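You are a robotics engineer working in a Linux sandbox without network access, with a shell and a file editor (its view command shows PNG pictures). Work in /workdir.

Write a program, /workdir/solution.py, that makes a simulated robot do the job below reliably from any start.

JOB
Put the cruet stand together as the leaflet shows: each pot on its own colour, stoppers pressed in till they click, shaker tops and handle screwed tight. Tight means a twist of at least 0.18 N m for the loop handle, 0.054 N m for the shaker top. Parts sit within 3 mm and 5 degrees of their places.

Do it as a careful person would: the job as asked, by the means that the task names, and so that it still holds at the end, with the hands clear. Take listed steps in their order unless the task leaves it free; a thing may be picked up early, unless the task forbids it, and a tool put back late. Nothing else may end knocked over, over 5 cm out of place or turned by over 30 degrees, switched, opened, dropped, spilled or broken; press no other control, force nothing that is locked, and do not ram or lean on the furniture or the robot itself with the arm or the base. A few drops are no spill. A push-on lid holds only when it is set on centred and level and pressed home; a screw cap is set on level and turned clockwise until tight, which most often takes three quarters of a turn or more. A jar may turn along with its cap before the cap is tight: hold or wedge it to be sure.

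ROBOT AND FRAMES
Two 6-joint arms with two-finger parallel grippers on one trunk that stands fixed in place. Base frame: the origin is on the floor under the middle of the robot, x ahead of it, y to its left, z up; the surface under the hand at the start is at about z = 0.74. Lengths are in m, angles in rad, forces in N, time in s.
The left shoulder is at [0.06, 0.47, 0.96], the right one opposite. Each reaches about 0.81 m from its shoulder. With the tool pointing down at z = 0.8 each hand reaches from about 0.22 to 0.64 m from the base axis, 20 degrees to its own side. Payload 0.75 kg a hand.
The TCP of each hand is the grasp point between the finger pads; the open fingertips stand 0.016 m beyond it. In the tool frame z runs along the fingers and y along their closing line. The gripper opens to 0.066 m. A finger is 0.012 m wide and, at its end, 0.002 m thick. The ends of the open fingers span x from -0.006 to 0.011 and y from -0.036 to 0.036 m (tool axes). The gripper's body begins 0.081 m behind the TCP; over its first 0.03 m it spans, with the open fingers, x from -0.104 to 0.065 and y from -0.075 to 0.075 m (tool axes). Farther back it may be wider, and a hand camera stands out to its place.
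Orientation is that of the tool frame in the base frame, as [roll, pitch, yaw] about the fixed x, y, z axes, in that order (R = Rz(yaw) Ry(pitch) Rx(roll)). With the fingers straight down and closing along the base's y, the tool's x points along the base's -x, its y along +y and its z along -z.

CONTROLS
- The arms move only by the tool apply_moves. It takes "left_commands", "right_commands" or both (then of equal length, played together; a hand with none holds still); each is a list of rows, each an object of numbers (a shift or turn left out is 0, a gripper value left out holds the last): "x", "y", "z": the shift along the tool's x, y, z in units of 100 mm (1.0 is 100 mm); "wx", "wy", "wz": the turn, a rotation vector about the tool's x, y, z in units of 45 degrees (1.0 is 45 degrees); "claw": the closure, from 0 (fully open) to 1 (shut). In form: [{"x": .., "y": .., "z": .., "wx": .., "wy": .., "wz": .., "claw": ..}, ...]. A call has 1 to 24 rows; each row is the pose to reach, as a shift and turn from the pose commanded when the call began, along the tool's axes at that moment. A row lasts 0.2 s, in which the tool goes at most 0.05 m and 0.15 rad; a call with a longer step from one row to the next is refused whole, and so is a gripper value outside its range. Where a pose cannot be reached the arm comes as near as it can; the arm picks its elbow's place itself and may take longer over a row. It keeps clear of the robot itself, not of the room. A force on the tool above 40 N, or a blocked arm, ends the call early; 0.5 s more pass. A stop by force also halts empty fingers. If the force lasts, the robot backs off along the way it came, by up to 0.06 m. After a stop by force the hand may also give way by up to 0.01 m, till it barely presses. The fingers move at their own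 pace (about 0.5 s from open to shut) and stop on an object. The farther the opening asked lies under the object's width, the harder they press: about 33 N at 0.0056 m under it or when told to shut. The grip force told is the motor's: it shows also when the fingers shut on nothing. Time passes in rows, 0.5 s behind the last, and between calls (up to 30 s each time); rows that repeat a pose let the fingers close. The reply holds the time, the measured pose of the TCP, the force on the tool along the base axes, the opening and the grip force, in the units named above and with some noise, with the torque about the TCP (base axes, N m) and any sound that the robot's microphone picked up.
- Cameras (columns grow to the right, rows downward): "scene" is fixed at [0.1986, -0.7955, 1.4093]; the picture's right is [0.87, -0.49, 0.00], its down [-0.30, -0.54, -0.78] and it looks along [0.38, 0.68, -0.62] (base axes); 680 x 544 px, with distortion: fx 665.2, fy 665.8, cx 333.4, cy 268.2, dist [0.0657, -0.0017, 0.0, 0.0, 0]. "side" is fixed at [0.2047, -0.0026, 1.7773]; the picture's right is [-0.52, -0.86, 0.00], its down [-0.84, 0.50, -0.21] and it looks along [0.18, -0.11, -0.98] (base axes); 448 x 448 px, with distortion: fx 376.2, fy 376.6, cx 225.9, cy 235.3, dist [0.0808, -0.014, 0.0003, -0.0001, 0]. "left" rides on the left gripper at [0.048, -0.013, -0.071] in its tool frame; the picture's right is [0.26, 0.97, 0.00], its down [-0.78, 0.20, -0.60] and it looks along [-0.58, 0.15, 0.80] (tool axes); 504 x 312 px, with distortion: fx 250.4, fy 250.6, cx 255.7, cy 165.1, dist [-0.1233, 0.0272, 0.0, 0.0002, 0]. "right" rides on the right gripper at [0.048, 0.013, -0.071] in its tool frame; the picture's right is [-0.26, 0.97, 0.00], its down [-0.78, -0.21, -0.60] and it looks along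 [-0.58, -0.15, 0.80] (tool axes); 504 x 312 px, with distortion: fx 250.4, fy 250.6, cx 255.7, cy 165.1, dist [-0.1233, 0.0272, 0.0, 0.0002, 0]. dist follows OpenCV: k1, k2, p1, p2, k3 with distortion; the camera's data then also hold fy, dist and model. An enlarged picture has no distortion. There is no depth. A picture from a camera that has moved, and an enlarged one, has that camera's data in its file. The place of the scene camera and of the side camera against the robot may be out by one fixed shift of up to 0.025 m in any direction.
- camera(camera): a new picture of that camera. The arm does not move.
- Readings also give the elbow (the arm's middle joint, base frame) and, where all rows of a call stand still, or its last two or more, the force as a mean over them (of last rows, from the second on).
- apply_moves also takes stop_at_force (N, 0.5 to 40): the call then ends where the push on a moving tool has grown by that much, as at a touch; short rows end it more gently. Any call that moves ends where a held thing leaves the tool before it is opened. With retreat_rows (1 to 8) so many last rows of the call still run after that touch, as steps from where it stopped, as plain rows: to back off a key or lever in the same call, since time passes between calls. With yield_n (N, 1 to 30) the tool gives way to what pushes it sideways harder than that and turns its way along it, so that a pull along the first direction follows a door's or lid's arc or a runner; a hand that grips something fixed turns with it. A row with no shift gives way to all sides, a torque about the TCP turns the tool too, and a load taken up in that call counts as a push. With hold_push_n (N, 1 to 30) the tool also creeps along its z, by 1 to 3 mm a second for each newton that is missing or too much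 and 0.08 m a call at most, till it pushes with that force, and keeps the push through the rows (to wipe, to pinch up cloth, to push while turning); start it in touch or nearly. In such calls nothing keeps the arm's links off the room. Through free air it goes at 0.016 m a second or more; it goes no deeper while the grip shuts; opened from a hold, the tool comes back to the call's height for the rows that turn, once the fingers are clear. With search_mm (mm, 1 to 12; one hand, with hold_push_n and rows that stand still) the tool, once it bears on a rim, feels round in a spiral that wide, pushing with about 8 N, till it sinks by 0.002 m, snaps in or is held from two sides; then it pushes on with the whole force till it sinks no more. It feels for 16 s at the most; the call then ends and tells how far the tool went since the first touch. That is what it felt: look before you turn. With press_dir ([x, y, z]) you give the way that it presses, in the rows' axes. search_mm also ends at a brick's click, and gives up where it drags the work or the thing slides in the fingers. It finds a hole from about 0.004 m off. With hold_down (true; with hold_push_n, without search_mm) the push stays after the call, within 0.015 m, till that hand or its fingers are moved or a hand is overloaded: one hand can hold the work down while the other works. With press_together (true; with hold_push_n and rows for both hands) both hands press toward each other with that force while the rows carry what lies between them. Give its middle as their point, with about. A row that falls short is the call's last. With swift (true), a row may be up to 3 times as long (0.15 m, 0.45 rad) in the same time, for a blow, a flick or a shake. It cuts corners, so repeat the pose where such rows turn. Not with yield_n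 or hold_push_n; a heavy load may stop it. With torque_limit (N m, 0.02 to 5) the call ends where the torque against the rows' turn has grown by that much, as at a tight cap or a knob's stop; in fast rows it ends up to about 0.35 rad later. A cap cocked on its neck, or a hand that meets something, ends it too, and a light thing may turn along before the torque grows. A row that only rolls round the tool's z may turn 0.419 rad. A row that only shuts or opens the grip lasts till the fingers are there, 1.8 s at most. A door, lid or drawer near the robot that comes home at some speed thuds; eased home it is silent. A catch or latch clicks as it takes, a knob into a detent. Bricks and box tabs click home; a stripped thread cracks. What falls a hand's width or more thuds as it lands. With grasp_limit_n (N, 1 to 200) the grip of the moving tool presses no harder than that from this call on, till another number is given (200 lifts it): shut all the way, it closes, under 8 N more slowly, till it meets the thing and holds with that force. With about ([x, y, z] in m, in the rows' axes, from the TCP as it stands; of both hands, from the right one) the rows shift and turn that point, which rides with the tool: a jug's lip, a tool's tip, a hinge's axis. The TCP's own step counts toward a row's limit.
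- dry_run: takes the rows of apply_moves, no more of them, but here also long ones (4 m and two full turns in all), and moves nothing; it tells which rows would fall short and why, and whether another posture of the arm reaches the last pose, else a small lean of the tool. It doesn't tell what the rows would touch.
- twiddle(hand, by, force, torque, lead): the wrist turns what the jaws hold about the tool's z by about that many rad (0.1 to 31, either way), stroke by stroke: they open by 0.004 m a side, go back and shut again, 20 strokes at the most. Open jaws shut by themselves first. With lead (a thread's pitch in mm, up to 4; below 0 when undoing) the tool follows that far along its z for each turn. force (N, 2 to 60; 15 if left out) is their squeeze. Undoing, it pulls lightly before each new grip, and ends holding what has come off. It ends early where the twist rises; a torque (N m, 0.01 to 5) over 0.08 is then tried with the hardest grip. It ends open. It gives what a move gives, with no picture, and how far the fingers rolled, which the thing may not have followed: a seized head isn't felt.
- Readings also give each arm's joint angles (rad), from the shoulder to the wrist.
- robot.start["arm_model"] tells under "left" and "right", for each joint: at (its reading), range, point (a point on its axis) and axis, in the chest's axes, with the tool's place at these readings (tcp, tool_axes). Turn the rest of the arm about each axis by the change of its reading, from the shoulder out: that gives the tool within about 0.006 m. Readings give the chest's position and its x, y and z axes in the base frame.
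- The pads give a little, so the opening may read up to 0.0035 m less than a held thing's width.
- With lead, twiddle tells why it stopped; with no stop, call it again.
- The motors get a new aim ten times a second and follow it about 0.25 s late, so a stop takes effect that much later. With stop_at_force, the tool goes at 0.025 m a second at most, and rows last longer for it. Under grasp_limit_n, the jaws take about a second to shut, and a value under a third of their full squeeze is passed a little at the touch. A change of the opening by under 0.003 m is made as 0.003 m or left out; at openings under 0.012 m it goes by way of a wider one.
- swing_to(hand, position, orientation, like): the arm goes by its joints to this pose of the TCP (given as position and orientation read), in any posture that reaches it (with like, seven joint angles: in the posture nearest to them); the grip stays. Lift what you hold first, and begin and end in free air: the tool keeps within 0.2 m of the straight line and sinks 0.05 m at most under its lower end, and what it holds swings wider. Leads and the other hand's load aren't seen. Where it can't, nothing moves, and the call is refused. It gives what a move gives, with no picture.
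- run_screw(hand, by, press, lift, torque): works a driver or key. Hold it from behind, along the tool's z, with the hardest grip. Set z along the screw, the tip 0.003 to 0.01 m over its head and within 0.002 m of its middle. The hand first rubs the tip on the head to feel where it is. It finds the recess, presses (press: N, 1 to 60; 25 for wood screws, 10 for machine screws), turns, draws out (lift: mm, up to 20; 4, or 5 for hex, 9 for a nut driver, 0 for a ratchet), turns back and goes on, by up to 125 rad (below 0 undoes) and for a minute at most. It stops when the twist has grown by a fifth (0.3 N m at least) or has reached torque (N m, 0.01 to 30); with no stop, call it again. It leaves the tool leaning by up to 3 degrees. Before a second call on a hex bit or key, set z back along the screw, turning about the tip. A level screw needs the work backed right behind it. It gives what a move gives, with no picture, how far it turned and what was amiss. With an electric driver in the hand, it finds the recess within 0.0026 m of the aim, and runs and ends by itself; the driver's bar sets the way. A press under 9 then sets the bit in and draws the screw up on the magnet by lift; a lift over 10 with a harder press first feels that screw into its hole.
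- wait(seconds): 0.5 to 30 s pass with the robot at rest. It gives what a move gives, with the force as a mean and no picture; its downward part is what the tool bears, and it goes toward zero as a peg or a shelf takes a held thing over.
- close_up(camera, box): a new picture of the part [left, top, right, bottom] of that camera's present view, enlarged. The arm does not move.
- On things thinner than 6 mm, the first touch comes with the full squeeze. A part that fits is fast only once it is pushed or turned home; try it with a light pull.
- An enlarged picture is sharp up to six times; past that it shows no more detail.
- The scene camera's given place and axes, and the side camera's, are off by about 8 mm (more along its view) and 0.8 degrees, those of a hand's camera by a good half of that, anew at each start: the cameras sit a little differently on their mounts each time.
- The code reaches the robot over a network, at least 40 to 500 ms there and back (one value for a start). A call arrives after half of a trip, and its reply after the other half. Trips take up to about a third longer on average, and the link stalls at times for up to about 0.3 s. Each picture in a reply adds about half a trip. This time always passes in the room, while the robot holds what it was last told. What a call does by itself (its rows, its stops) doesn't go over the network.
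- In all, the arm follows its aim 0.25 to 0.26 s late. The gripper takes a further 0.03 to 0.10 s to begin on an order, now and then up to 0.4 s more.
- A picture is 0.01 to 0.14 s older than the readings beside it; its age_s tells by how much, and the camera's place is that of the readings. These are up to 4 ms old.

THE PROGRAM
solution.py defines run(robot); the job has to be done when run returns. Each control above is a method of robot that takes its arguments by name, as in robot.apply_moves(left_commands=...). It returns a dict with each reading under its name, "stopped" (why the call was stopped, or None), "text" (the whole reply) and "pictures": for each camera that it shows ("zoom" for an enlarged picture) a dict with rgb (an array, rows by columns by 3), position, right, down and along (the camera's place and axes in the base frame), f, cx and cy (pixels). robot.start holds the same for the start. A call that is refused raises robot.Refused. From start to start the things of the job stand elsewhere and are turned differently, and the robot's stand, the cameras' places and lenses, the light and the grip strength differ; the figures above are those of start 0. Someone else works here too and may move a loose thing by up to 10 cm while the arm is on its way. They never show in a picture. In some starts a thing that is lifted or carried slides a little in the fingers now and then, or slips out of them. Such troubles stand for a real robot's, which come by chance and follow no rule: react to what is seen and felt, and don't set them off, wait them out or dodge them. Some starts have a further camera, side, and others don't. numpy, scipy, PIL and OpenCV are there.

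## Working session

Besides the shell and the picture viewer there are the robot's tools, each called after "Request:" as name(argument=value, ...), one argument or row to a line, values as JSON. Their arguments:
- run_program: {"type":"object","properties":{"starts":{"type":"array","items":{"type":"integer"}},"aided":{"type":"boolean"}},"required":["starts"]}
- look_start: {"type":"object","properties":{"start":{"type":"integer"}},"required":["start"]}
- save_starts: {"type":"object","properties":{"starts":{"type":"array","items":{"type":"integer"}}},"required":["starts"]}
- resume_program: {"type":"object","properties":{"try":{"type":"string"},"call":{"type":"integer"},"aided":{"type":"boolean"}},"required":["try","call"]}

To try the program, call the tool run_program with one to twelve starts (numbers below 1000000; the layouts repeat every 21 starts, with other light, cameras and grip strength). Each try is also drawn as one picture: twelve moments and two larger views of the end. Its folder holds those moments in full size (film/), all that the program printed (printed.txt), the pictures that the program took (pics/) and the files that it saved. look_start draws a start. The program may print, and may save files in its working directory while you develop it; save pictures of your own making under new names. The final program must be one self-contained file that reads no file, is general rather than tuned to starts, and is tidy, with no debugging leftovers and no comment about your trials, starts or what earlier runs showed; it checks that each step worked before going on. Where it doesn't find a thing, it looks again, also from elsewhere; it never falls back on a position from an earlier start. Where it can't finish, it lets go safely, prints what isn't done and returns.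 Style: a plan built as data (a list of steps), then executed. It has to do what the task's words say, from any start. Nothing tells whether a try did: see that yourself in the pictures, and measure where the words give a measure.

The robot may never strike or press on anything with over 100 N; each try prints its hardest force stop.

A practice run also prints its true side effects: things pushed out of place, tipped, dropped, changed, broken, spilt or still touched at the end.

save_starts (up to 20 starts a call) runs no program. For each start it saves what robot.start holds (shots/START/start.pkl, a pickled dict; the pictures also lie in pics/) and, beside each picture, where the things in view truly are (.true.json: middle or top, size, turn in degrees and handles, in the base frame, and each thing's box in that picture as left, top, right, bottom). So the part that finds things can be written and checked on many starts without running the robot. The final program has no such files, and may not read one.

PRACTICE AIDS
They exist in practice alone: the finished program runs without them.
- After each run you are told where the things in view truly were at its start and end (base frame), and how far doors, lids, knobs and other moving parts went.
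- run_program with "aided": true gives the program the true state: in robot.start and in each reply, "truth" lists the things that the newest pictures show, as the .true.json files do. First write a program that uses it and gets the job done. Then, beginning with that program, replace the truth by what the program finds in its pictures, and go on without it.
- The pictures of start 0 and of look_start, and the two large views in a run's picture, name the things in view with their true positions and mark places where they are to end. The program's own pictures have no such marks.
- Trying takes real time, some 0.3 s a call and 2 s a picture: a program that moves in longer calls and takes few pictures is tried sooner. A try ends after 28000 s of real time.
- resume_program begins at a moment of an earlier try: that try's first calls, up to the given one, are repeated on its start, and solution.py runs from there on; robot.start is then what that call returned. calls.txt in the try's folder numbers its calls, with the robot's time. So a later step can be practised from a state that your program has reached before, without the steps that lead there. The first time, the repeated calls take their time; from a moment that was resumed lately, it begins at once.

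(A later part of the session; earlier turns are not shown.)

```bash
cd /workdir; cat src/h_job.py
```

```text
from g_hands import *

# ------------------------------------------------------------------- the job

POTS = ('oil cruet', 'vinegar cruet', 'sauce cruet', 'salt shaker', 'pepper shaker', 'crock')
# What each part sits on, what guides it in, the height of its foot there and the length of its way in, in mm.
SEATS = {'collar': ('base', 'base', 12, 62), 'gallery': ('base', 'base', 42, 32),
         **{name: ('base', 'gallery', 12, 37.5) for name in POTS},
         **{sort + ' stopper': (sort + ' cruet', sort + ' cruet', 98, 10) for sort in ('oil', 'vinegar', 'sauce')},
         'first top': ('salt shaker', 'salt shaker', 58, 3), 'second top': ('pepper shaker', 'pepper shaker', 58, 3),
         'liner': ('crock', 'crock', 10, 42), 'lid': ('liner', 'liner', 44.6, 6.4), 'handle': ('base', 'base', 68, 6)}
# The TCP's height over the part's foot when it is tight and when it is just set on, the shut and the open gap,
# how far the part sinks and in how many turns, the push on it, the twist that is asked for, and over how many
# steps of the wrist that twist has to show.
Thread = collections.namedtuple('Thread', 'heights width gap sink turns push twist steps')
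THREADS = {'top': Thread((21 * MM, 17 * MM), 34.5 * MM, 44 * MM, 5.4 * MM, 1.5, 14, 0.054, 7),
           'handle': Thread((147 * MM, 147 * MM), 7 * MM, OPEN, 6 * MM, 4, 6, 0.18, 1)}
WRIST_STEP = 15 * DEG
BASE_RADIUS = 0.0855
TRIES = 7

PLAN = [('find', 'base'), ('station', 'base'),
        ('fit', 'collar'),
        ('fit', 'gallery'), ('align', 'gallery'),
        ('fit', 'oil cruet'), ('fit', 'vinegar cruet'), ('fit', 'sauce cruet'),
        ('fit', 'oil stopper'), ('click', 'oil stopper'),
        ('fit', 'vinegar stopper'), ('click', 'vinegar stopper'),
        ('fit', 'sauce stopper'), ('click', 'sauce stopper'),
        ('fit', 'salt shaker'), ('fit', 'pepper shaker'),
        ('fit', 'first top'), ('screw', 'first top'), ('fit', 'second top'), ('screw', 'second top'),
        ('fit', 'crock'), ('fit', 'liner'), ('fit', 'lid'),
        ('fit', 'handle'), ('screw', 'handle'),
        ('check', 'lid')]


def lane_gap(start, ends, points):
    """How near the points come to the base's rim as it slides from start to each of the ends."""
    way, points = (ends - start)[:, None, :2], (points - start)[:, :2]
    share = np.clip((points * way).sum(-1) / ((way * way).sum(-1) + 1e-9), 0, 1)
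    return np.linalg.norm(points - share[..., None] * way, axis=2).min(1) - BASE_RADIUS


def sits(thing, T, aside=4.5 * MM):
    off = (T - thing.seat)[:3, 3]
    log('sits', thing.name, off * 1e3, '%.1f' % (lean(T) / DEG))
    loose = 1.7 if thing.kind in THREADS else 1
    return np.linalg.norm(off[:2]) < aside and abs(off[2] + 0.5 * MM) < loose * 4 * MM and lean(T) < loose * 4.5 * DEG


class Job(Hands):
    """The steps of the plan. Each one does nothing where its work is done, and raises Trouble where it fails."""

    def __init__(self, robot):
        super().__init__(robot)
        self.surveyed, self.clue = False, None
        for name, (host, guide, height, entry) in SEATS.items():
            thing = self.things[name]
            well = around(WELLS.index(thing.colour)) if name in POTS else 0
            thing.host, thing.guide = self.things[host], self.things[guide]
            thing.socket, thing.entry = (well + height * EZ) * MM, entry * MM

    def find(self, _):
        """Find the base and all the parts."""
        if not self.surveyed:
            self.survey()
            self.surveyed = True

    def station(self, base):
        """Slide the base to where an upright hand reaches all that has to be screwed."""
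        for _ in range(16):
            start = base.pose[:3, 3]
            if self.things['collar'].fitted or self.reach(start[None], [0])[0] > 0.2:
                return
            goal, blockers = self.berth()
            if blockers:
                lane = [pillar(place, BASE_RADIUS + 0.005) for place in np.linspace(start, goal, 10)]
                self.make_room(blockers[0], lane)
                self.fetch(blockers[0], None, lane)
            else:
                self.drag(goal)
        raise Trouble('the base does not come within reach')

    def reach(self, places, turns):
        """How easily an upright hand gets over the shakers and the handle, with the base at each of the places."""
        points = [self.things[name].socket + 0.11 * EZ for name in ('salt shaker', 'pepper shaker')] + [0.23 * EZ]
        yaws = heading(self.base.pose[:3, 0]) + np.array(turns)
        points = carry(pose(places[:, None], yaws[:, None] * EZ), np.array(points))
        eases = [ease(arm.solve(tool_pose(points, heading(points - arm.shoulder)))) for arm in self.arms]
        return np.max(eases, 0).min((1, 2))

    def berth(self):
        """The best place for the base, and the things that stand in the way there."""
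        start, places = self.base.pose[:3, 3], self.table(0.08)
        farther = np.max([np.linalg.norm((places - arm.shoulder)[:, :2], axis=1) for arm in self.arms], 0)
        cost = (3 * np.linalg.norm(places - start, axis=1) + 12 * np.maximum(farther - 0.62, 0)
                + 400 * np.maximum(0.32 - self.reach(places, (-0.4, 0, 0.4)), 0))
        blocked = {}
        for thing in self.standing(self.base):
            gap = lane_gap(start, places, thing.skin)
            blocked[thing] = gap < min(0.012, lane_gap(start, start[None], thing.skin)[0] - MM)
            bother = {'rest': np.inf, 'gallery': 3, 'handle': 2}.get(thing.kind, 1.2) + 100 * thing.stuck
            cost += np.where(blocked[thing], bother, 0.5 * np.exp(-np.abs(gap) / 0.015))
        if not np.isfinite(cost).any():
            raise Trouble('there is no room for the base')
        best = cost.argmin()
        log('berth', start, places[best], 'cost %.1f' % cost[best], [thing.name for thing in blocked if blocked[thing][best]])
        return places[best], [thing for thing in blocked if blocked[thing][best]]

    def drag(self, goal):
        """Pull the base along the table by its post; it is too heavy to be lifted."""
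        base = self.base
        shifts = pose(np.linspace(0, 1, 5)[:, None] * (goal - base.pose[:3, 3]))
        cost = np.max([self.handling(base, shift @ base.pose, 0.012) for shift in shifts], 0)
        grasp = self.choose(base, cost + 3 * GRASPS['base'].awkward)
        log('drag cost %.1f' % cost.min())
        arm = grasp.arm
        if self.take(base, grasp):
            aim = end = pose((goal - base.pose[:3, 3]) * (1, 1, 0) + 3 * MM * EZ) @ arm.tool
            for attempt in range(5):
                stopped = arm.line(aim, step=0.006, pressed=attempt > 0, rest=3)
                short = (end - arm.tool)[:3, 3] * (1, 1, 0)
                log('  drag', (end - arm.tool)[:3, 3] * 1e3, arm.force, arm.gap * 1e3)
                if stopped or np.linalg.norm(short) < 4 * MM:
                    break
                if np.linalg.norm(short + (aim - end)[:3, 3]) < 0.025:
                    aim = pose(short) @ aim
            self.free_base(arm)

    def free_base(self, arm):
        base, arm.load = self.base, None
        base.pose = level(arm.tool @ arm.hold, base.shape)
        arm.relax()
        arm.jaws(0.024)
        arm.line(self.backed_off(arm, arm.tool))
        self.find_base()

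    def fit(self, thing):
        """Put a part into its place, and see that it sits there."""
        if thing.fitted:
            return
        self.make_room(thing)
        arm = self.fetch(thing, thing.seat)
        snaps = arm.snaps
        seat, left = self.insert(arm)
        fit = self.let_go(arm, seat)
        thing.fast = thing.kind == 'stopper' and arm.snaps > snaps
        T = fit.pose if seen(thing, fit.support) else seat
        if not (thing.fast or left < 3.5 * MM and seen(thing, fit.support) and sits(thing, T)):
            T = self.check(thing, 4.5 * MM)
        thing.pose, thing.fitted = plumb(T, grip_point(thing), seat[2, 3]), True

    def check(self, thing, aside=0.015):
        """See from two sides that a part sits level and all the way down; returns its pose."""
        T, support = self.inspect(thing, (0, 6 * MM))
        if not seen(thing, support):
            raise Lost(thing)
        if not sits(thing, T, aside):
            thing.pose, thing.fitted = T, False
            raise Trouble('the %s does not sit in its place' % thing.name)
        return T

    def align(self, gallery):
        """Turn the gallery on the post till its rings stand over their wells."""
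        if any(self.things[name].fitted for name in POTS):
            return
        gallery.pose = self.facing(gallery)
        for _ in range(6):
            angle = gap_between(gallery.pose, gallery.seat)[5]
            log('align', angle / DEG)
            if abs(angle) < 1.5 * DEG:
                return
            start = self.handling(gallery, gallery.pose, 0.012) + 3 * GRASPS['gallery'].awkward
            for share in (1, 0.5, 0.25):
                turns = spin(EZ, np.linspace(0, share * angle, 5)[1:])
                cost = start + np.max([self.handling(gallery, gallery.pose @ turn, 0.006) for turn in turns], 0)
                if cost.min() < 8:
                    break
            grasp = self.choose(gallery, cost)
            arm, goal = grasp.arm, gallery.pose @ turns[-1]
            if self.take(gallery, grasp):
                angle = gap_between(gallery.pose, goal)[5]
                turns = spin(EZ, np.linspace(0, angle, int(abs(angle) / 0.1) + 2)[1:])
                arm.follow(arm.solve(gallery.pose @ turns @ np.linalg.inv(gallery.pose) @ arm.tool), 0.01)
                fit = self.let_go(arm, gallery.pose @ spin(EZ, gap_between(gallery.pose, arm.tool @ arm.hold)[5]))
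                if not seen(gallery, fit.support):
                    raise Lost(gallery)
                gallery.pose = plumb(fit.pose, grip_point(gallery), gallery.seat[2, 3])
        raise Trouble('the gallery does not line up with the wells')

    def click(self, stopper):
        """Press a stopper home with the shut fingertips, harder and harder till it is heard to snap in."""
        if stopper.fast:
            return
        if self.failures:
            stopper.pose = plumb(self.check(stopper), grip_point(stopper), stopper.pose[2, 3])
        tilts = np.arange(-30, 31, 10)[:, None] * DEG
        crown = stopper.pose[:3, 3] + 2 * stopper.shape.middle
        tools = tool_pose(crown, AZIMUTHS, tilts) @ pose((-2 * MM, 0, -FINGERTIPS))
        cost = np.array([burden(arm, tools, 0, self.space(stopper)) + (tilts / 0.2) ** 2 for arm in self.arms])
        if not np.isfinite(cost).any():
            raise Trouble('no hand gets over the %s' % stopper.name)
        side, way, azimuth = cheapest(cost)
        arm, goal = self.arms[side], tools[way, azimuth]
        self.attempt = goal
        self.make_way(arm)
        arm.jaws(0)
        self.go(arm, arm.solve(raised(goal, 0.025)))
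        snaps = arm.snaps
        arm.line(raised(goal, 0.008))
        arm.settle(raised(goal, 0.005), FINGERTIPS * EZ, 1.2 * MM, 2)
        arm.line(raised(goal, -0.002), step=0.004)
        for newtons in range(8, 50, 5):
            stopped = arm.press(goal, newtons)
            log('  press', newtons, gap_between(goal, arm.tool) / np.repeat([MM, DEG], 3), arm.force)
            if arm.snaps > snaps or stopped or np.linalg.norm((goal - arm.tool)[:3, 3]) > 8 * MM:
                break
        arm.relax()
        arm.line(raised(goal, 0.03))
        stopper.fast = arm.snaps > snaps
        if not stopper.fast:
            raise Trouble('the %s has not clicked' % stopper.name)

    def sweep(self, thing, point):
        """The arm, and the longest run of its joint angles, in which the open hand can turn round the thing."""
        tools, runs = tool_pose(point, np.arange(72) * 5 * DEG), []
        for arm in self.arms:
            qs = arm.solve(tools)
            free = np.isfinite(burden(arm, tools, THREADS[thing.kind].gap + 2 * MM, self.space(thing), 0.015))
            order = qs[:, 5].argsort()
            labels, count = ndimage.label((free & (np.abs(qs[:, 5]) < 2.6))[order])
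            runs += [(arm, qs[order][labels == k + 1]) for k in range(count)]
        if not any(len(qs) > 6 for _, qs in runs):
            raise Trouble('no hand has room to turn the %s' % thing.name)
        return max(runs, key=lambda run: len(run[1]) + 10 * min(ease(run[1]).max(), 0.4))

    def screw(self, thing):
        """Turn a part clockwise, stroke by stroke, till the wrist feels the twist and the part is seen to be down."""
        if thing.fast:
            return
        thread = THREADS[thing.kind]
        bottom = thing.seat[2, 3] - thread.sink
        arm, qs = self.sweep(thing, np.append(thing.pose[:2, 3], bottom + thread.heights[0]))
        centre, (low, high) = arm.place(qs[0] * (1, 1, 1, 1, 1, 0)), qs[[0, -1], 5]
        log('sweep', arm.side, qs[0] / DEG, high / DEG)
        self.make_way(arm)
        arm.jaws(thread.gap)
        self.go_over(arm, arm.place(qs[0]))
        fit = self.measure(arm, thing, (2, 2, 1.5), (1.5, 1.5, 6), 8 * MM)
        if seen(thing, fit.support - 0.08):
            thing.pose = plumb(fit.pose, grip_point(thing), thing.pose[2, 3])
            centre[:2, 3] = thing.pose[:2, 3]
        idle, twists = arm.idle_twist(), []
        for _ in range(int((thread.turns + 3) * 2 * np.pi / min(high - low, np.pi))):
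            start, foot = low, thing.pose[2, 3]
            if thing.kind == 'handle':
                start += (heading(centre[:3, 1]) - heading(thing.pose[:3, 0]) - low) % np.pi
            height = foot + np.interp(foot - bottom, (0, thread.sink), thread.heights)
            goal = raised(centre, height - centre[2, 3]) @ spin(EZ, start)
            arm.roll(start - arm.q[5], 0.4)
            if not twists:
                arm.line(raised(goal, 0.018))
                arm.settle(raised(goal, 0.018), 0.01 * EZ, 1.5 * MM, 2)
            arm.line(goal, step=0.008)
            arm.settle(goal, 0.01 * EZ, 1.2 * MM)
            tight = self.stroke(arm, thing, high, idle, twists)
            foot -= (arm.q[5] - start) / (2 * np.pi) * thread.sink / thread.turns
            thing.pose = pose((*thing.pose[:2, 3], max(foot, bottom)), heading(arm.tool[:3, 1]) * EZ)
            if tight:
                break
        arm.lift(0.03)
        thing.pose = plumb(thing.pose, np.zeros(3), bottom)
        T, support = self.inspect(thing, (0, thread.sink))
        if not seen(thing, support):
            raise Lost(thing)
        proud = (T[2, 3] - bottom) / thread.sink
        thing.fast, thing.fitted = tight and proud < 0.6, proud < 1.15
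        thing.pose = plumb(T, grip_point(thing), bottom + np.clip(proud, 0, 1) * thread.sink) if thing.fitted else T
        if not thing.fast:
            raise Trouble('the %s is not screwed tight' % thing.name)

    def stroke(self, arm, thing, end, idle, twists):
        """Grip, bear down and turn the wrist to end; returns whether the part has become tight."""
        thread, goal, tight, push = THREADS[thing.kind], arm.tool, False, 0
        arm.jaws(0)
        gripped = abs(arm.gap - thread.width) < 3.5 * MM
        while gripped and arm.force[2] < thread.push - 2 and push < thread.push + 6:
            push += min(thread.push - arm.force[2], 8)
            arm.press(goal, push)
        first = len(twists); log('stroke gap %.1f push %.1f' % (arm.gap * 1e3, push), (arm.tool - goal)[:3, 3] * 1e3, arm.force)  # dev
        while gripped and not tight and arm.q[5] < end - 4 * DEG:
            gripped = not arm.roll(min(end - arm.q[5], WRIST_STEP), 0.1)
            twists.append(arm.twist - idle)
            tight = len(twists) >= thread.steps and np.mean(twists[-thread.steps:]) > 1.6 * thread.twist
        log('   idle %.2f' % idle, np.array(twists[first:]), (arm.tool - goal)[:3, 3] * 1e3, arm.force, 'gap %.1f' % (arm.gap * 1e3))
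        arm.relax()
        arm.jaws(thread.gap)
        if not gripped:
            arm.lift(0.03)
            raise Lost(thing)
        return tight

    def recover(self, trouble):
        """Get the hands free, and find again what has gone astray."""
        for arm in self.arms:
            arm.relax()
            if arm.load is self.base:
                self.free_base(arm)
            elif arm.load and arm.load.fitted:
                self.let_go(arm, arm.load.pose)
            elif arm.load:
                arm.jaws(0)
                self.put_away(arm)
            else:
                arm.jaws(arm.gap + 0.006)
        if isinstance(trouble, Lost):
            self.relocate(trouble.thing)

    def relocate(self, thing):
        """Find the stand anew if the thing is part of it; a thing that is not seen there is marked as missing."""
        if thing is self.base or thing.fitted:
            self.find_base()
        if thing.fitted:
            T, support = self.inspect(thing)
            if lean(T) > 1:
                thing.pose, thing.fitted = T, False
                return
            if seen(thing, support):
                thing.pose = plumb(T, grip_point(thing), thing.pose[2, 3])
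            if seen(thing, support) or any(other.fitted and other.guide is thing for other in self.standing()):
                return
        if thing is not self.base:
            self.clue = pose(thing.middle, EZ * heading(thing.pose[:3, 0]))
            thing.pose, thing.fitted, thing.fast, thing.strayed = None, False, False, True

    def seek(self, thing):
        """Find a missing thing: in its own place if it was lost near there, or else on the table."""
        placed = thing.host and (thing.host.fitted or thing.host is self.base)
        if placed and np.linalg.norm((thing.seat - self.clue)[:2, 3]) < 0.04:
            thing.pose, found = pose((thing.seat - self.clue)[:3, 3]) @ self.clue, None
            try:
                T, support = self.inspect(thing, (0, 6 * MM))
                found = T if seen(thing, support - 0.12) else None
            finally:
                thing.pose = found
            if found is not None and sits(thing, T):
                thing.pose, thing.fitted = plumb(T, grip_point(thing), thing.seat[2, 3]), True
        self.search([self.clue[:3, 3]], fallen=True)
        self.widen()

    def carry_out(self, plan):
        """Work through the steps, going over the earlier ones after each trouble; returns what is left, and why."""
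        reached, trouble = 0, None
        while self.failures < TRIES:
            try:
                if trouble:
                    self.recover(trouble)
                if self.surveyed and self.missing():
                    self.seek(self.missing()[0])
                for index, (action, name) in enumerate(plan):
                    if index > reached:
                        reached, self.failures, self.shunned = index, 0, []
                        log('==', action, name); self.checkpoint()  # dev
                    getattr(self, action)(self.things[name])
                return [], None
            except Exception as error:
                log('TROUBLE', repr(error), '' if isinstance(error, Trouble) else __import__('traceback').format_exc())
                print('At "%s %s": %s.' % (*plan[reached], error))
                trouble, self.failures = error, self.failures + 1
                self.shunned.append(self.attempt)
        return plan[reached:], trouble

    def checkpoint(self): pass  # dev

    def withdraw(self):
        """Put down what is held, and bring both hands clear."""
        for action, target in [(self.recover, None)] + [(self.park, arm) for arm in self.arms]:
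            try:
                action(target)
            except Exception as error:
                print('While withdrawing:', error)


def run(robot):
    job = Job(robot)
    left, trouble = job.carry_out(PLAN)
    job.withdraw()
    if left:
        print('Stopped, because %s. Not done: %s.' % (trouble, ', '.join('%s %s' % step for step in left)))
    else:
        print('The cruet stand is put together.')
```

```bash
cd /workdir; cat src/e_plan.py src/f_bench.py; cat dev/harness.py; cat dev/build.py
```

```text
from d_view import *


# ------------------------------------------------------------------ planning

class Thing:
    """A part of the kit or of its surroundings; pose is None while it is not known where it is."""

    def __init__(self, name, kind, colour):
        self.name, self.kind, self.colour, self.shape = name, kind, colour, SHAPES[kind]
        self.pose = None
        self.doubtful = self.strayed = self.stuck = self.fitted = self.fast = False
        self.host = self.guide = self.socket = self.entry = None

    @property
    def seat(self):
        """Where the thing belongs on its host."""
        return self.host.pose @ pose(self.socket)

    @property
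    def mouth(self):
        """Where the thing is when, on its way down, it first meets its guide."""
        return self.guide.pose @ pose((*self.socket[:2], self.entry + (self.seat - self.guide.pose)[2, 3]))

    @property
    def middle(self):
        return carry(self.pose, self.shape.middle[None])[0]

    @property
    def skin(self):
        return carry(self.pose, self.shape.skin)


def block(xs, ys, zs):
    return np.stack(np.meshgrid(xs, ys, zs), -1).reshape(-1, 3) * MM


BODY_SKIN = np.vstack([block((-19, 19), np.linspace(-75, 75, 9), (-76, -110)),
                       block((0,), np.linspace(-66, 66, 8), (-76,)),
                       block((38, 62), (-22, 0, 22), (-68, -100)),
                       block((-104, -83, -62, -41), (-24, 0, 24), (-81,)),
                       block((-104,), (-24, 24), (-105, -130)),
                       block((-40, 40), (-40, 40), (-135, -170, -210))])
# The robot's own trunk, and the plinth under it, whose straight front is taken as part of a very wide circle.
ROBOT = np.array([rod((0, 0, 0), (0, 0, 1500), 150), rod((-20000, 0, 0), (-20000, 0, 845), 20188)])


def hand_skin(gap):
    """Points on the gripper, and the distance that each is to keep."""
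    finger = FINGER_SKIN + (0, gap / 2, 0)
    points = np.vstack([finger, finger * (1, -1, 1), BODY_SKIN])
    return points, np.interp(points[:, 2], (-0.1, -0.06, 0.01), (0.008, 0.002, 0))


def solids_of(shape, T):
    return np.hstack([carry(T, shape.solids[:, :3]), shape.solids[:, 3:6] @ T[:3, :3].T, shape.solids[:, 6:]])


def room(points, keep, solids, horizon=0.04):
    """For each set of points (sets x points x 3), how far it stays from the solids, up to horizon."""
    flat = points.reshape(-1, 3)
    free = np.full(len(flat), horizon)
    for start, axis, (r0, z0, dr, dz) in zip(solids[:, :3], solids[:, 3:6], solids[:, 6:]):
        middle, extent = start + axis * (z0 + dz / 2), np.abs(axis) * dz / 2 + max(r0, r0 + dr) + horizon
        near = np.flatnonzero(np.abs(flat[:, 0] - middle[0]) < extent[0])
        near = near[(np.abs(flat[near, 1:] - middle[1:]) < extent[1:]).all(1)]
        if len(near):
            away = flat[near] - middle
            z = away @ axis
            side = np.sqrt(np.abs((away * away).sum(1) - z * z)) - r0 - dr * np.clip(z / dz + 0.5, 0, 1)
            end = np.abs(z) - dz / 2
            distance = np.where((side > 0) & (end > 0), np.hypot(side, end), np.maximum(side, end))
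            free[near] = np.minimum(free[near], distance)
    return (free.reshape(points.shape[:-1]) - keep).min(-1)


def ease(q):
    """How far the joints are from their limits, from a stretched elbow and from a straight wrist."""
    limits = np.minimum(q - JOINT_LOW, JOINT_HIGH - q).min(-1)
    return np.minimum(limits, np.minimum(q[..., 2] - 0.45, q[..., 4] - 0.2))


class Space:
    """What a hand keeps clear of: solids, a ground that rises where nothing is known, and poses that have failed."""

    def __init__(self, solids, ground, shunned):
        self.solids, self.ground, self.shunned = np.vstack([ROBOT, solids]), ground, shunned

    def headroom(self, points, keep):
        return (points[..., 2] - self.ground(points) - keep).min(-1)


def burden(arm, tools, gap, space, rise=0.03, caution=2):
    """Cost of standing at each of these tool poses; infinite where the arm cannot or the hand would touch."""
    q = arm.solve(tools)
    margin = np.minimum(ease(q), ease(arm.solve(raised(tools, rise))))
    cost = np.full(margin.shape, np.inf)
    able = margin > 0
    skin, keep = hand_skin(gap)
    able[able] = space.headroom(carry(tools[able], skin), caution * keep) > 0.8 * MM
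    able[able] = room(carry(tools[able], BODY_SKIN - 0.03 * EZ), 0.008, ROBOT) > 0
    clearance = room(carry(tools[able], skin), keep, space.solids, 0.025)
    cost[able] = np.where(clearance > 0, 3 * np.exp(-margin[able] / 0.15) + 3 * np.exp(-np.abs(clearance) / 0.003)
                          + 0.05 * q[able][..., 3] ** 2 + 0.02 * q[able][..., 5] ** 2, np.inf)
    for failed in space.shunned if able.any() else ():
        cost[able] += 5 * np.exp(-((gap_between(failed, tools[able]) / np.repeat([0.03, 0.6], 3)) ** 2).sum(-1))
    return cost


def route(arm, start, goal, space, load):
    """Joint angles that lead from start to goal, up, over and down again."""
    skin, keep = hand_skin(arm.gap)
    skin, keep = np.vstack([skin, load]), np.r_[keep, np.zeros(len(load))]

    def clearance(points):
        return np.minimum(room(points, keep, space.solids), space.headroom(points, keep))

    def ladder(q):
        rungs = [q]
        for above in arm.solve(raised(arm.place(q), np.arange(1, 6) * 0.028)):
            if ease(above) < -0.05 or np.abs(above - rungs[-1]).max() > 0.5:
                break
            rungs.append(above)
        return rungs + [rungs[-1] - (0, 0.1 * k, 0, 0, 0, 0) for k in range(1, 8)]

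    up, down = ladder(start), ladder(goal)
    for i, j in sorted(np.ndindex(len(up), len(down)), key=lambda pair: sum(pair) + 0.2 * abs(pair[0] - pair[1])):
        ends = carry(arm.place([up[i], down[j]]), skin)
        length = max(np.linalg.norm(ends[1] - ends[0], axis=1).max(), 0.15 * np.abs(up[i] - down[j]).max())
        if ends[..., 2].min() < TABLE + min(0.115, 0.6 * length) or clearance(ends).min() <= 0:
            continue
        share = np.linspace(0, 1, int(length / 0.012) + 3)
        wanted = np.minimum(0.022, (clearance(ends) + 0.5 * length * np.stack([share, 1 - share], 1)).min(1) - 2 * MM)
        if (clearance(carry(arm.place(up[i] + share[:, None] * (down[j] - up[i])), skin)) > wanted).all():
            return np.array(up[1:i + 1] + down[j::-1])
    raise Trouble('there is no free way for the %s arm' % arm.side)
from e_plan import *

# ----------------------------------------------------------------- the bench

# The name, kind and colour of each thing.
KIT = (('base', 'base', 'metal'), ('collar', 'collar', 'metal'), ('gallery', 'gallery', 'metal'),
       ('oil cruet', 'cruet', 'green'), ('vinegar cruet', 'cruet', 'brown'), ('sauce cruet', 'cruet', 'red'),
       ('oil stopper', 'stopper', 'green'), ('vinegar stopper', 'stopper', 'brown'),
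       ('sauce stopper', 'stopper', 'red'), ('salt shaker', 'shaker', 'white'), ('pepper shaker', 'shaker', 'black'),
       ('first top', 'top', 'metal'), ('second top', 'top', 'metal'), ('crock', 'crock', 'yellow'),
       ('liner', 'liner', 'blue'), ('lid', 'lid', 'yellow'), ('handle', 'handle', 'metal'), ('rest', 'rest', 'wood'))
PARKED = (0.25, -15, 1.08, 0, 0)
OPEN = 0.066


def station(arm, distance, azimuth, height, tilt, roll):
    """Joint angles for a tool pose given around the shoulder, in degrees and mirrored for the left arm."""
    mirror = 1 if arm.side == 'right' else -1
    azimuth = mirror * azimuth * DEG
    point = SHOULDER[arm.side] * (1, 1, 0) + (distance * np.cos(azimuth), distance * np.sin(azimuth), height)
    return arm.solve(tool_pose(point, azimuth, tilt * DEG, mirror * roll * DEG))


def hull_of(points):
    """The sides of an outline round the points: outward normals, and how far out each side lies."""
    normals = spin(EZ, np.arange(24) * np.pi / 12)[:, :2, 0]
    return normals, (points @ normals.T).max(0)


def outside(hull, points):
    return (points[..., :2] @ hull[0].T - hull[1]).max(-1)


class Bench:
    """The arms, what is known of the things on the table, and the ways to look at them."""

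    def __init__(self, robot):
        self.robot = robot
        self.arms = [Arm(robot, side) for side in SHOULDER]
        self.things = {name: Thing(name, kind, colour) for name, kind, colour in KIT}
        self.base = self.things['base']
        self.dice, self.failures, self.attempt, self.shunned = np.random.default_rng(0), 0, np.eye(4), []
        self.forget()

    def forget(self):
        self.rig, self.back = Rig(self.arms), 0.8
        self.field = self.spread = self.court = None
        for thing in self.things.values():
            thing.pose = None
        for arm in self.arms:
            arm.errors = np.zeros(15)

    def missing(self):
        return [thing for thing in self.things.values() if thing.pose is None]

    def standing(self, *skip):
        held = [arm.load for arm in self.arms]
        return [t for t in self.things.values() if t.pose is not None and t not in skip and t not in held]

    def solids(self, *skip):
        return np.vstack([np.zeros((0, 10))] + [solids_of(t.shape, t.pose) for t in self.standing(*skip)])

    def space(self, *skip):
        return Space(self.solids(*skip), self.ground, self.shunned)

    def fence(self):
        """Take the patch that the kit is spread over as the only part of the table that is known to be clear."""
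        self.field = hull_of(np.array([thing.middle[:2] for thing in self.standing()]))
        self.spread = np.vstack([thing.skin for thing in self.standing()])
        self.widen()

    def widen(self):
        """Let the hands come down over that patch, and also wherever a thing has rolled to."""
        points = np.vstack([self.spread] + [thing.skin for thing in self.standing()])[:, :2]
        self.court, self.back = hull_of(np.vstack([points, points * (0, 1)])), points[:, 0].max()

    def table(self, radius):
        """Places on the table where a disc of this radius lies within the patch."""
        places = block(np.arange(250, 750, 12), np.arange(-700, 700, 12), (1000 * TABLE,))
        return places[outside(self.field, places) < -radius]

    def ground(self, points):
        beyond = 0.13 if self.court is None else outside(self.court, points)
        unknown = max([0] + [2 * thing.shape.middle[2] + 0.005 for thing in self.missing() if thing.kind != 'handle'])
        wall = np.clip(2.5 * (points[..., 0] - self.back - 0.03), 0, 0.35)
        return TABLE + np.maximum(np.clip(1.2 * (beyond - 0.03), unknown, 0.15), wall)

    def others(self, arm, *skip):
        shown = [(t.shape, t.pose) for t in self.standing(*skip)]
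        return shown + ([(arm.load.shape, arm.tool @ arm.hold)] if arm and arm.load and arm.load not in skip else [])

    def way(self, arm, goal):
        space, load = self.space(), carry(arm.hold, arm.load.shape.skin) if arm.load else np.zeros((0, 3))
        try:
            return route(arm, arm.q, goal, space, load)
        except Trouble:
            via = station(arm, *PARKED)
            return np.vstack([route(arm, arm.q, via, space, load), route(arm, via, goal, space, load)])

    def go(self, arm, goal):
        stopped = arm.follow(self.way(arm, goal))
        if stopped or np.linalg.norm((arm.tool - arm.place(goal))[:3, 3]) > 0.024:
            raise Trouble('the %s arm was held up on its way' % arm.side)

    def park(self, arm):
        goal = station(arm, *PARKED)
        if np.abs(goal - arm.q).max() > 0.15:
            self.go(arm, goal)

    def make_way(self, arm):
        for other in self.arms:
            if other is not arm and not other.load:
                self.park(other)

    def note(self, view, thing, T, shape, **more):  # dev
        self.robot.note('fit', name=thing.name, pose=T, errors=view.arm.errors.copy(), q=view.reading, gap=view.gap, side=view.arm.side, others=[(t.kind, t.pose) for t in self.standing(thing)], shiny=shape.shiny, pic=view.number, told=view.arm.told_mount, **more)  # dev

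    def wide(self, arm):
        arm.call('wait', seconds=0.5)
        return View(self.robot.camera(camera=arm.side)['pictures'][arm.side], arm)

    def zoom(self, arm, box):
        return View(self.robot.close_up(camera=arm.side, box=[int(edge) for edge in box])['pictures']['zoom'], arm)

    def photo(self, arm, points, border=0.0):
        """An enlarged picture that takes in these points."""
        arm.call('wait', seconds=0.5)
        lens = View(arm.first_picture, arm, arm.reading)
        uv, pad = lens.project(points), border / lens.pixel(points.mean(0)) + 3
        low, high = np.clip(uv.min(0) - pad, 0, lens.size), np.clip(uv.max(0) + pad, 0, lens.size)
        half = np.maximum((high - low) / 2, 24)
        middle = np.clip((low + high) / 2, half, lens.size - half)
        return self.zoom(arm, np.round(np.r_[middle - half, middle + half]))

    def viewpoints(self, arm, point, distance, count=1500):
        """Joint angles from which the camera has the point in free sight, and what each costs."""
        draw = self.dice.uniform
        tools = tool_pose(np.zeros((count, 3)), heading(point - arm.shoulder) + draw(-1.3, 1.3, count),
                          draw(0, 1, count) ** 2, draw(-np.pi, np.pi, count))
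        sight = arm.mount[:3, :3] @ unit((0, -0.26, 1))
        aim = arm.mount[:3, 3] + sight * draw(0.9, 1.15, (count, 1)) * distance
        tools[:, :3, 3] = point - np.einsum('nij,nj->ni', tools[:, :3, :3], aim)
        tools = tools[(tools[:, :3, :3] @ sight)[:, 2] < -0.55]
        cost = burden(arm, raised(tools, -0.02), arm.gap + 0.02, self.space(), 0.02)
        return arm.solve(tools[np.isfinite(cost)]), cost[np.isfinite(cost)]
"""dev wrapper of the job: logging, recording, checkpoints"""
import sys,os; sys.path[:0]=['/workdir/src','/workdir/dev']
from h_job import *; from rec import Rec
import pickle,time,traceback
np.set_printoptions(precision=2,suppress=True,linewidth=260)
START=int(os.getcwd().split('start')[-1].split('_')[0]) if 'start' in os.getcwd() else -1
REC=[]; _f=[]
def _log(*a):
    _f or _f.append(open('log.txt','a')); print('[%d %.0f]'%(REC[0].n,REC[0].clock),*a,file=_f[0],flush=True)
def _strip(b,r):
    b.robot=r
    for a in b.arms: a.robot=r
    for t in b.things.values(): t.shape=SHAPES[t.kind] if r else None
def checkpoint(b):
    r=b.robot; _strip(b,None)
    try: pickle.dump(b,open(f'state_{r.n}.pkl','wb'))
    finally: _strip(b,r)
def restore(run,n,robot=None):
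    import glob
    b=pickle.load(open(glob.glob(f'/workdir/runs/{run}/state_{n}.pkl')[0],'rb')); _strip(b,robot or type('R',(),dict(Refused=KeyError,n=0,note=lambda *a,**k:0)))
    for a in b.arms: a.biases=[x for x in getattr(a,'biases',[]) if np.ndim(x)]
    for t in b.things.values(): t.__dict__.setdefault("strayed",False)
    b.__dict__.setdefault("spread",np.vstack([t.skin for t in b.standing()]))
    return b
Job.checkpoint=checkpoint
def main(robot,resume=None,plan=PLAN,before=None,cls=Job):
    r=Rec(robot); REC[:]=[r]; LOG[:]=[_log]; t0=time.time()
    if resume: r.n=resume[1]; log('RESUME',r.n); job=restore(f'{resume[0]}_start{START}',resume[1],r)
    else: job=cls(r)
    try:
        before and before(job)
        left,trouble=job.carry_out(plan); job.withdraw()
        print('LEFT %s because %s'%(left[0],trouble) if left else 'DONE','calls',r.n,'clock %.0f real %.0f cpu %.0f rss %d'%(r.clock,time.time()-t0,time.process_time(),__import__('resource').getrusage(0).ru_maxrss/1024))
    except Exception:
        log(traceback.format_exc()); print(traceback.format_exc()[-500:])
def views_of(run,a,b):
    """job as at the last state before call a, and the views of calls a..b"""
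    import glob,rec
    n=max(k for k in (int(f.split('_')[-1][:-4]) for f in glob.glob(f'/workdir/runs/{run}/state_*.pkl')) if k<=a)
    j=restore(run,n); out=[]; txt=open(f'/workdir/runs/{run}/log.txt').read(); i=int(txt.split('RESUME ')[1].split()[0]) if 'RESUME' in txt else 0
    j.__dict__.setdefault('shunned',[])
    for arm in j.arms: arm.__dict__.setdefault('biases',[])
    for name,k,r in rec.read(run):
        if name in('note','start') or 'refused' in r: continue
        i+=1
        if i>b: break
        if 'left_position' in r:
            for arm in j.arms: arm.read(r)
        if i>=a and name in('camera','close_up'):
            j.robot.n=i; out.append(View(list(rec.unpack(r)['pictures'].values())[0],j.arms[k['camera']=='right']))
    return j,out
class Dropper(Job):
    """drops each listed thing once, a little after it was taken"""
    def take(s,thing,g):
        r=super().take(thing,g)
        if r and thing.name in s.todrop and not thing.fitted:
            s.todrop.remove(thing.name); arm=g.arm; u=s.rng.uniform; h=u(.035,.075)
            up=raised(arm.tool,h); a=u(0,7); tipped=pose(up[:3,3],np.array([np.cos(a),np.sin(a),0])*u(.15,.6))@pose(-up[:3,3])@up
            arm.lift(.02,.01); arm.line(up)
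            if np.isfinite(burden(arm,tipped[None],arm.gap+.01,s.space(),0)[0]): arm.line(tipped)
            arm.load=None; thing.pose=arm.tool@arm.hold; log('DROP',thing.name,thing.middle*1e3,'%.0f'%(lean(thing.pose)/DEG))
            arm.jaws(g.width+.008); arm.lift(.04); arm.jaws(0); raise Lost(thing)
        return r
def drops(robot,names,skip=('screw','click')):
    r=Rec(robot); REC[:]=[r]; LOG[:]=[_log]; t0=time.time(); job=Dropper(r); job.todrop=set(names); job.rng=np.random.default_rng(START)
    plan=[p for p in PLAN if p[0] not in skip]; import h_job; h_job.TRIES=5; done=[]
    try:
        while True:
            job.failures=0; left,trouble=job.carry_out(plan)
            if not left: break
            print('FAILED',left[0],trouble,r.n); log('FAILED',left[0],trouble)
            if left[0][1] in('base','collar','gallery'): break
            try: job.recover(None)
            except Trouble: break
            gone={left[0][1]}|{t.name for t in job.missing()}
            for _ in range(2): gone|={t.name for t in job.things.values() if t.guide and t.guide.name in gone}
            plan=[p for p in plan if p[1] not in gone]
            for t in job.missing(): del job.things[t.name]
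        job.withdraw(); print('END calls',r.n,'real %.0f'%(time.time()-t0))
    except Exception:
        log(traceback.format_exc()); print(traceback.format_exc()[-500:])
class Forgetter(Job):
    """loses each listed thing once, just after it was let go in its place"""
    tolose={'collar','gallery','vinegar cruet','oil stopper','salt shaker','first top','crock','liner','lid','handle'}
    def let_go(s,arm,T):
        thing=arm.load; fit=super().let_go(arm,T)
        if thing.name in s.tolose and not thing.fitted and np.linalg.norm((T-thing.seat)[:3,3])<.01:
            s.tolose=s.tolose-{thing.name}; log('FORGET',thing.name); raise Lost(thing)
        return fit
class Flipper(Job):
    def flip(s,thing):
        if thing.strayed: return
        s.make_room(thing); s.turn_over(thing); log('FLIPPED',lean(thing.pose)/DEG); s.park(s.arms[0]); s.park(s.arms[1]); raise Lost(thing)
    def right(s,thing):
        if getattr(thing,'righted',0): return
        log('RIGHTING',lean(thing.pose)/DEG); s.make_room(thing); s.fetch(thing,None); thing.righted=1; log('RIGHTED',lean(thing.pose)/DEG)
class Slipper(Job):
    """lets each listed thing go once, in the middle of its first carry"""
    def standing(s,*skip): return [t for t in super().standing(*skip) if t.pose[0,3]<2]
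    def go(s,arm,goal):
        thing=arm.load
        if not (thing and thing.name in s.todrop and not thing.fitted and np.linalg.norm((arm.place(goal)-arm.tool)[:3,3])>.09): return super().go(arm,goal)
        s.todrop.remove(thing.name); k=int(s.rng.integers(1,9)); way=s.way(arm,goal)
        def rows(moves,claw=None,**o):
            scaled=np.reshape(moves,(-1,6))/np.repeat([.1,np.pi/4],3); j=min(k,len(scaled)-2)
            rr=[dict(zip(('x','y','z','wx','wy','wz'),map(float,r))) for r in scaled[:j+1]]
            rr[-1]['claw']=float(np.clip(1-(arm.grasp.width+.008)/.066,0,1))
            arm.load=None; arm.call('apply_moves',**{arm.side+'_commands':rr}); arm.sent=arm.reading; return 'drop'
        arm.rows=rows
        try: arm.follow(way)
        finally: del arm.rows
        thing.pose=arm.tool@arm.hold; log('DROP',thing.name,'row',k,thing.middle*1e3,'%.0f'%(lean(thing.pose)/DEG))
        arm.jaws(0); raise Lost(thing)
def slips(robot,names,skip=('screw','click'),tries=4):
    r=Rec(robot); REC[:]=[r]; LOG[:]=[_log]; t0=time.time(); job=Slipper(r); job.todrop=set(names); job.rng=np.random.default_rng(START)
    plan=[p for p in PLAN if p[0] not in skip]; import h_job; h_job.TRIES=tries; h_job.print=lambda *a:None
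    try:
        while True:
            job.failures=0; left,trouble=job.carry_out(plan)
            if not left: break
            print('FAILED',left[0],trouble,r.n); log('FAILED',left[0],trouble)
            try: job.recover(None)
            except Trouble: break
            gone={t.name for t in job.missing()} or {left[0][1]}
            if gone&{'base','collar','gallery'}: break
            for _ in range(2): gone|={t.name for t in job.things.values() if t.guide and t.guide.name in gone}
            plan=[p for p in plan if p[1] not in gone]
            for t in job.missing(): t.pose=pose((3,0,0)); t.stuck=True
        job.withdraw(); print('END calls',r.n,'real %.0f'%(time.time()-t0))
    except Exception:
        log(traceback.format_exc()); print(traceback.format_exc()[-500:])
"""build.py [dev] : write solution.py"""
import sys,glob,re
if sys.argv[1:]==['dev']:
    open('/workdir/solution.py','w').write("import sys; sys.path[:0]=['/workdir/dev']\nimport harness\ndef run(robot): harness.main(robot)\n"); sys.exit()
out=[]
for f in sorted(glob.glob('/workdir/src/*.py')):
    s=open(f).read()
    s=re.sub(r'LOG = \[\]\n\n\ndef log\(\*a\):\n.*\n','',s)
    keep=[l for l in s.split('\n') if not re.match(r'from [a-z]_\w+ import \*',l) and not l.strip().startswith('log(') and not l.rstrip().endswith('# dev')]
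    out.append('\n'.join(keep).strip('\n'))
s='\n\n\n'.join(out)+'\n'
s=re.sub(r'\n{4,}','\n\n\n',s); s=re.sub(r'\n{3,}(?= +(def|@))','\n\n',s)
open(sys.argv[1] if sys.argv[1:] else '/workdir/solution.py','w').write(s); print(len(s.split('\n')),'lines')
```

```bash
cd /workdir; for s in 35 41 24; do echo "== $s"; grep -n "FAILED\|pick inf\|DROP" runs/037_start$s/log.txt | cut -c1-200; done; sed -n 1,200p src/b_arm.py
```

```text
== 35
55:[187 310] DROP sauce stopper row 1 [399.9  -90.42 825.46] 91
120:[345 541] DROP gallery row 3 [661.82 228.47 881.81] 0
185:[482 753] DROP vinegar cruet row 7 [650.65 -53.32 921.22] 24
190:[499 770] plan vinegar cruet direct inf pick inf put 0.1
192:[503 780] plan vinegar cruet direct inf pick inf put 0.1
194:[507 784] plan vinegar cruet direct inf pick inf put 0.1
196:[507 784] FAILED ('fit', 'vinegar cruet') no hand can take the vinegar cruet and move it as it has to be moved
223:[557 843] DROP oil stopper row 4 [308.94 186.17 877.83] 92
285:[675 1005] DROP pepper shaker row 8 [ 378.87 -117.76  945.07] 0
317:[754 1172] DROP first top row 8 [ 424.08 -113.28  917.98] 1
400:[924 1420] DROP liner row 2 [ 321.02 -148.86  867.16] 0
428:[986 1502] DROP lid row 8 [ 620.39 -160.71  883.38] 12
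458:[1046 1578] DROP handle row 1 [346.98  98.42 827.82] 98
== 41
34:[134 237] DROP lid row 6 [ 370.04 -106.42  884.74] 4
95:[271 431] DROP gallery row 8 [509.47  47.15 878.89] 1
193:[475 672] DROP vinegar cruet row 7 [653.61   5.59 934.57] 27
198:[495 706] plan vinegar cruet direct inf pick inf put 0.1
200:[499 716] plan vinegar cruet direct inf pick inf put 0.1
202:[503 719] plan vinegar cruet direct inf pick inf put 0.1
204:[503 719] FAILED ('fit', 'vinegar cruet') no hand can take the vinegar cruet and move it as it has to be moved
231:[550 777] DROP oil stopper row 7 [324.35  78.48 848.97] 73
258:[798 1650] plan oil stopper direct inf pick inf put 0.1
260:[798 1650] FAILED ('fit', 'oil stopper') no hand can take the oil stopper and move it as it has to be moved
273:[818 1706] DROP sauce stopper row 6 [330.38 208.1  882.4 ] 90
325:[937 1858] DROP pepper shaker row 2 [ 607.16 -122.01  871.31] 0
363:[1025 1980] DROP first top row 3 [359.62  10.98 856.78] 0
458:[1206 2259] DROP liner row 7 [ 396.03 -145.47  887.66] 0
526:[1338 2470] DROP handle row 3 [413.52 191.35 883.83] 91
== 24
44:[156 283] DROP salt shaker row 4 [ 311.66 -107.39  902.76] 0
102:[290 502] DROP collar row 3 [ 523.55 -176.47  888.58] 0
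165:[437 720] DROP oil cruet row 7 [ 329.34 -186.07  922.14] 8
230:[622 1093] DROP sauce cruet row 4 [ 411.12 -246.5   925.79] 0
292:[749 1300] DROP vinegar stopper row 7 [437.1  173.8  884.09] 91
390:[939 1571] DROP second top row 5 [333.41 -43.57 874.14] 1
427:[1185 2370] FAILED ('fit', 'second top') the second top is not where it was expected
446:[1200 2390] DROP crock row 2 [ 288.03 -167.94  871.84] 0
499:[1317 2585] plan lid direct inf pick inf put 0.2
501:[1321 2591] plan lid direct inf pick inf put 0.2
503:[1325 2596] plan lid direct inf pick inf put 0.2
505:[1329 2602] plan lid direct inf pick inf put 0.2
507:[1329 2602] FAILED ('fit', 'lid') no hand can take the lid and move it as it has to be moved
530:[1345 2630] DROP handle row 5 [387.3  291.43 878.46] 87
from a_math import *


# ---------------------------------------------------------------------- arms

# How far each joint gives way to a torque of 1 N m.
GIVE = np.array([0.3, 0.19, 0.28, 0.4, 0.4, 0]) * DEG


def camera_frame(picture):
    axes = np.stack([picture['right'], picture['down'], picture['along']], 1)
    return pose(picture['position'], Rotation.from_matrix(axes).as_rotvec())


class Arm:
    """One arm, driven in true joint angles, with its sag and joint play taken out of the commands."""

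    def __init__(self, robot, side):
        self.robot, self.side = robot, side
        # The offsets of the six joints, the shift of the shoulder, and the shift and turn of the camera.
        self.errors = np.zeros(15)
        self.slack, self.trim = np.zeros(6), np.zeros(6)
        self.read(robot.start)
        self.first_picture = robot.start['pictures'][side]
        self.told_mount = np.linalg.inv(forward(SHOULDER[side], self.reading)[0]) @ camera_frame(self.first_picture)
        self.sent, self.snaps, self.biases = self.reading, 0, []
        self.load = self.hold = self.pinch = self.grasp = self.source = None

    def read(self, reply):
        side = self.side
        T = pose(reply[side + '_position'], Rotation.from_euler('xyz', reply[side + '_orientation']).as_rotvec())
        self.reading = refine(SHOULDER[side], np.delete(reply[side + '_joint angles'], 2) * JOINT_SIGN[side], T)
        self.gap = reply[side + '_finger_gap']
        self.twist = reply[side + '_torque'][2]
        self.force = np.array(reply[side + '_force'])

    @property
    def offset(self):
        return self.errors[:6]

    @property
    def shoulder(self):
        return SHOULDER[self.side] + self.errors[6:9]

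    @property
    def bias(self):
        """As held things have shown it: how far the middle of the pads lies aside, and the camera ahead."""
        return np.clip(np.median(self.biases or [(0, 0)], 0), -3 * MM, 3 * MM)

    @property
    def mount(self):
        return self.told_mount @ nudge(self.errors[9:]) @ pose(self.bias[1] * EZ)

    @property
    def pads(self):
        return self.bias[0] * EY

    @property
    def q(self):
        return self.reading + self.offset

    @property
    def tool(self):
        return self.place(self.q)

    def place(self, q):
        return forward(self.shoulder, q)[0]

    def solve(self, T):
        return inverse(self.shoulder, T)

    def aim(self, q, slack):
        """The command under which the joints come to rest at the reading q."""
        wrist, tip = np.linalg.norm(forward(np.zeros(3), q)[2][4:, :2], axis=1)
        droop = 2.16 * wrist + 0.8 * tip - 0.28
        sag = np.array([0, droop, 0.58, 0, 1.5 * (tip - wrist), 0])
        play = np.array([0.27, 0.18 + 0.48 * droop, 0.38, 0.1, 0.06, 0.22])
        return q + (play * slack - sag) * DEG

    def call(self, name, **arguments):
        reply = getattr(self.robot, name)(**arguments)
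        self.read(reply)
        self.snaps += 'snap' in str(reply.get('heard'))
        log('    STOPPED', self.side, reply['stopped'], self.force) if reply['stopped'] else None
        log('    HEARD', reply.get('heard')) if reply.get('heard') else None
        if reply['stopped']:
            self.sent, self.slack, self.trim = self.reading, np.zeros(6), np.zeros(6)
        if self.load and self.gap < self.grasp.width - 5 * MM:
            thing, self.load = self.load, None
            thing.pose = self.tool @ self.hold
            raise Lost(thing)
        return reply

    def follow(self, path, step=0.04, claw=None, rest=0, pressed=False, strain=None, **options):
        """Go through these joint angles; returns why the robot stopped early, if it did.

        A pressed arm is held back by something, so its command is not where its readings suggest."""
        q, slack, legs = self.sent if pressed else self.reading, self.slack, []
        last = first = self.aim(q, slack)
        for goal in np.reshape(path, (-1, 6)) - self.offset:
            way = goal - q if strain is None else strain
            slack = np.where(np.abs(way) > 0.04 * DEG, np.sign(way), slack)
            line = self.place(np.linspace(q, goal, 9))
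            pace = np.linalg.norm(gap_between(line[:-1], line[1:]).reshape(-1, 2, 3), axis=2).max(0) * 8
            for between in np.linspace(q, goal, int(max(pace[0] / step, pace[1] / 0.135)) + 2)[1:]:
                command = self.aim(between, slack)
                hop = np.linalg.norm(gap_between(*self.place([last, command])).reshape(2, 3), axis=1)
                legs += [(c, slack) for c in np.linspace(last, command, int(max(hop / (0.049, 0.148))) + 2)[1:]]
                last = command
            q = goal
        legs, self.sent = legs + legs[-1:] * rest, q
        while legs:
            batch, legs = legs[:24], legs[24:]
            moves = gap_between(self.place(first), self.place([c for c, _ in batch]))
            first, self.slack = batch[-1]
            stopped = self.rows(moves, claw, **options)
            if stopped:
                return stopped
        return None

    def rows(self, moves, claw=None, **options):
        scaled = np.reshape(moves, (-1, 6)) / np.repeat([0.1, np.pi / 4], 3)
        rows = [dict(zip(('x', 'y', 'z', 'wx', 'wy', 'wz'), map(float, row))) for row in scaled]
        if claw is not None:
            rows = [dict(row, claw=float(claw)) for row in rows]
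        return self.call('apply_moves', **{self.side + '_commands': rows}, **options)['stopped']

    def line(self, goal, step=0.02, **options):
        """Straight to this pose of the tool."""
        start = self.place(self.sent + self.offset) if options.get('pressed') else self.tool
        way = gap_between(start, goal)
        count = int(max(np.linalg.norm(way[:3]) / step, np.linalg.norm(way[3:]) / 0.12)) + 1
        path = self.solve(start @ nudge(np.linspace(0, 1, count + 1)[1:, None] * way))
        return self.follow(np.unwrap(np.vstack([self.q, path]), axis=0)[1:], step * 1.2, **options)

    def settle(self, goal, point, within, tries=3):
        """Bring a point that rides with the tool over where it would be with the tool at goal.

        The big joints have much play, so the last millimetres are made up without turning them back."""
        point = np.append(point, 1)
        for _ in range(tries):
            now = self.tool
            miss, turn = ((goal - now) @ point)[:3], now[:3, :3] @ gap_between(now, goal)[3:]
            if np.linalg.norm(miss * (1, 1, 0.6)) > 3.5 * MM or np.linalg.norm(turn) > 1.6 * DEG:
                self.line(goal)
            elif np.linalg.norm(miss[:2]) > within:
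                _, axes, points = forward(self.shoulder, self.q)
                weights = 1 / np.r_[np.array([0.3, 0.3, 2]) * MM, [0.8 * DEG] * 3]
                J = np.hstack([np.cross(axes, (now @ point)[:3] - points), axes]) * weights
                for _ in range(3):
                    change = np.linalg.solve(J @ J.T + np.eye(6) / (1.2 * DEG) ** 2, J @ (np.r_[miss, turn] * weights))
                    J[:3] *= (change * self.slack >= 0)[:3, None]
                self.follow(self.q + 0.75 * change)
            else:
                break
        return ((goal - self.tool) @ point)[:3]

    def lift(self, height, step=0.02, **options):
        return self.line(raised(self.tool, height), step, **options)

    def roll(self, angle, pace, **options):
        """Turn the last joint alone; what the arm presses with stays on."""
        moves = np.linspace(0, angle, int(abs(angle) / pace) + 2)[1:, None] * np.eye(6)[5]
        stopped = self.rows(moves, **options)
        self.sent = np.append(self.sent[:5], self.reading[5])
        return stopped

    def idle_twist(self):
        """What the wrist's own friction reads as when it turns clockwise in free air."""
        twists = []
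        for _ in range(5):
            self.roll(5 * DEG, 0.1)
            twists.append(self.twist)
        return np.median(twists[1:])

    def press(self, goal, newtons):
        """Bear straight down with about this force, keeping the tool over goal and turned like it."""
        now = self.tool
        level = self.q + wrap(self.solve(raised(goal, now[2, 3] - goal[2, 3])) - self.q)
        _, axes, points = forward(self.shoulder, self.q)
        strain = GIVE * (np.cross(axes, now[:3, 3] - points) @ (-newtons * EZ))
        self.trim += 0.6 * (level - self.q)
        return self.follow(level + strain + self.trim, 0.006, pressed=True, strain=strain)

    def relax(self):
        """Stop pressing: bring the command back to where the arm is."""
        way = gap_between(*self.place([self.aim(self.sent, self.slack), self.aim(self.reading, 0)]))
        self.sent, self.slack, self.trim = self.reading, np.zeros(6), np.zeros(6)
        count = int(max(np.linalg.norm(way.reshape(2, 3), axis=1) / (0.045, 0.14))) + 1
        self.rows(np.linspace(0, 1, count + 1)[1:, None] * way)

    def jaws(self, gap, **options):
        self.rows(np.zeros(6), np.clip(1 - gap / 0.066, 0, 1), **options)
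```

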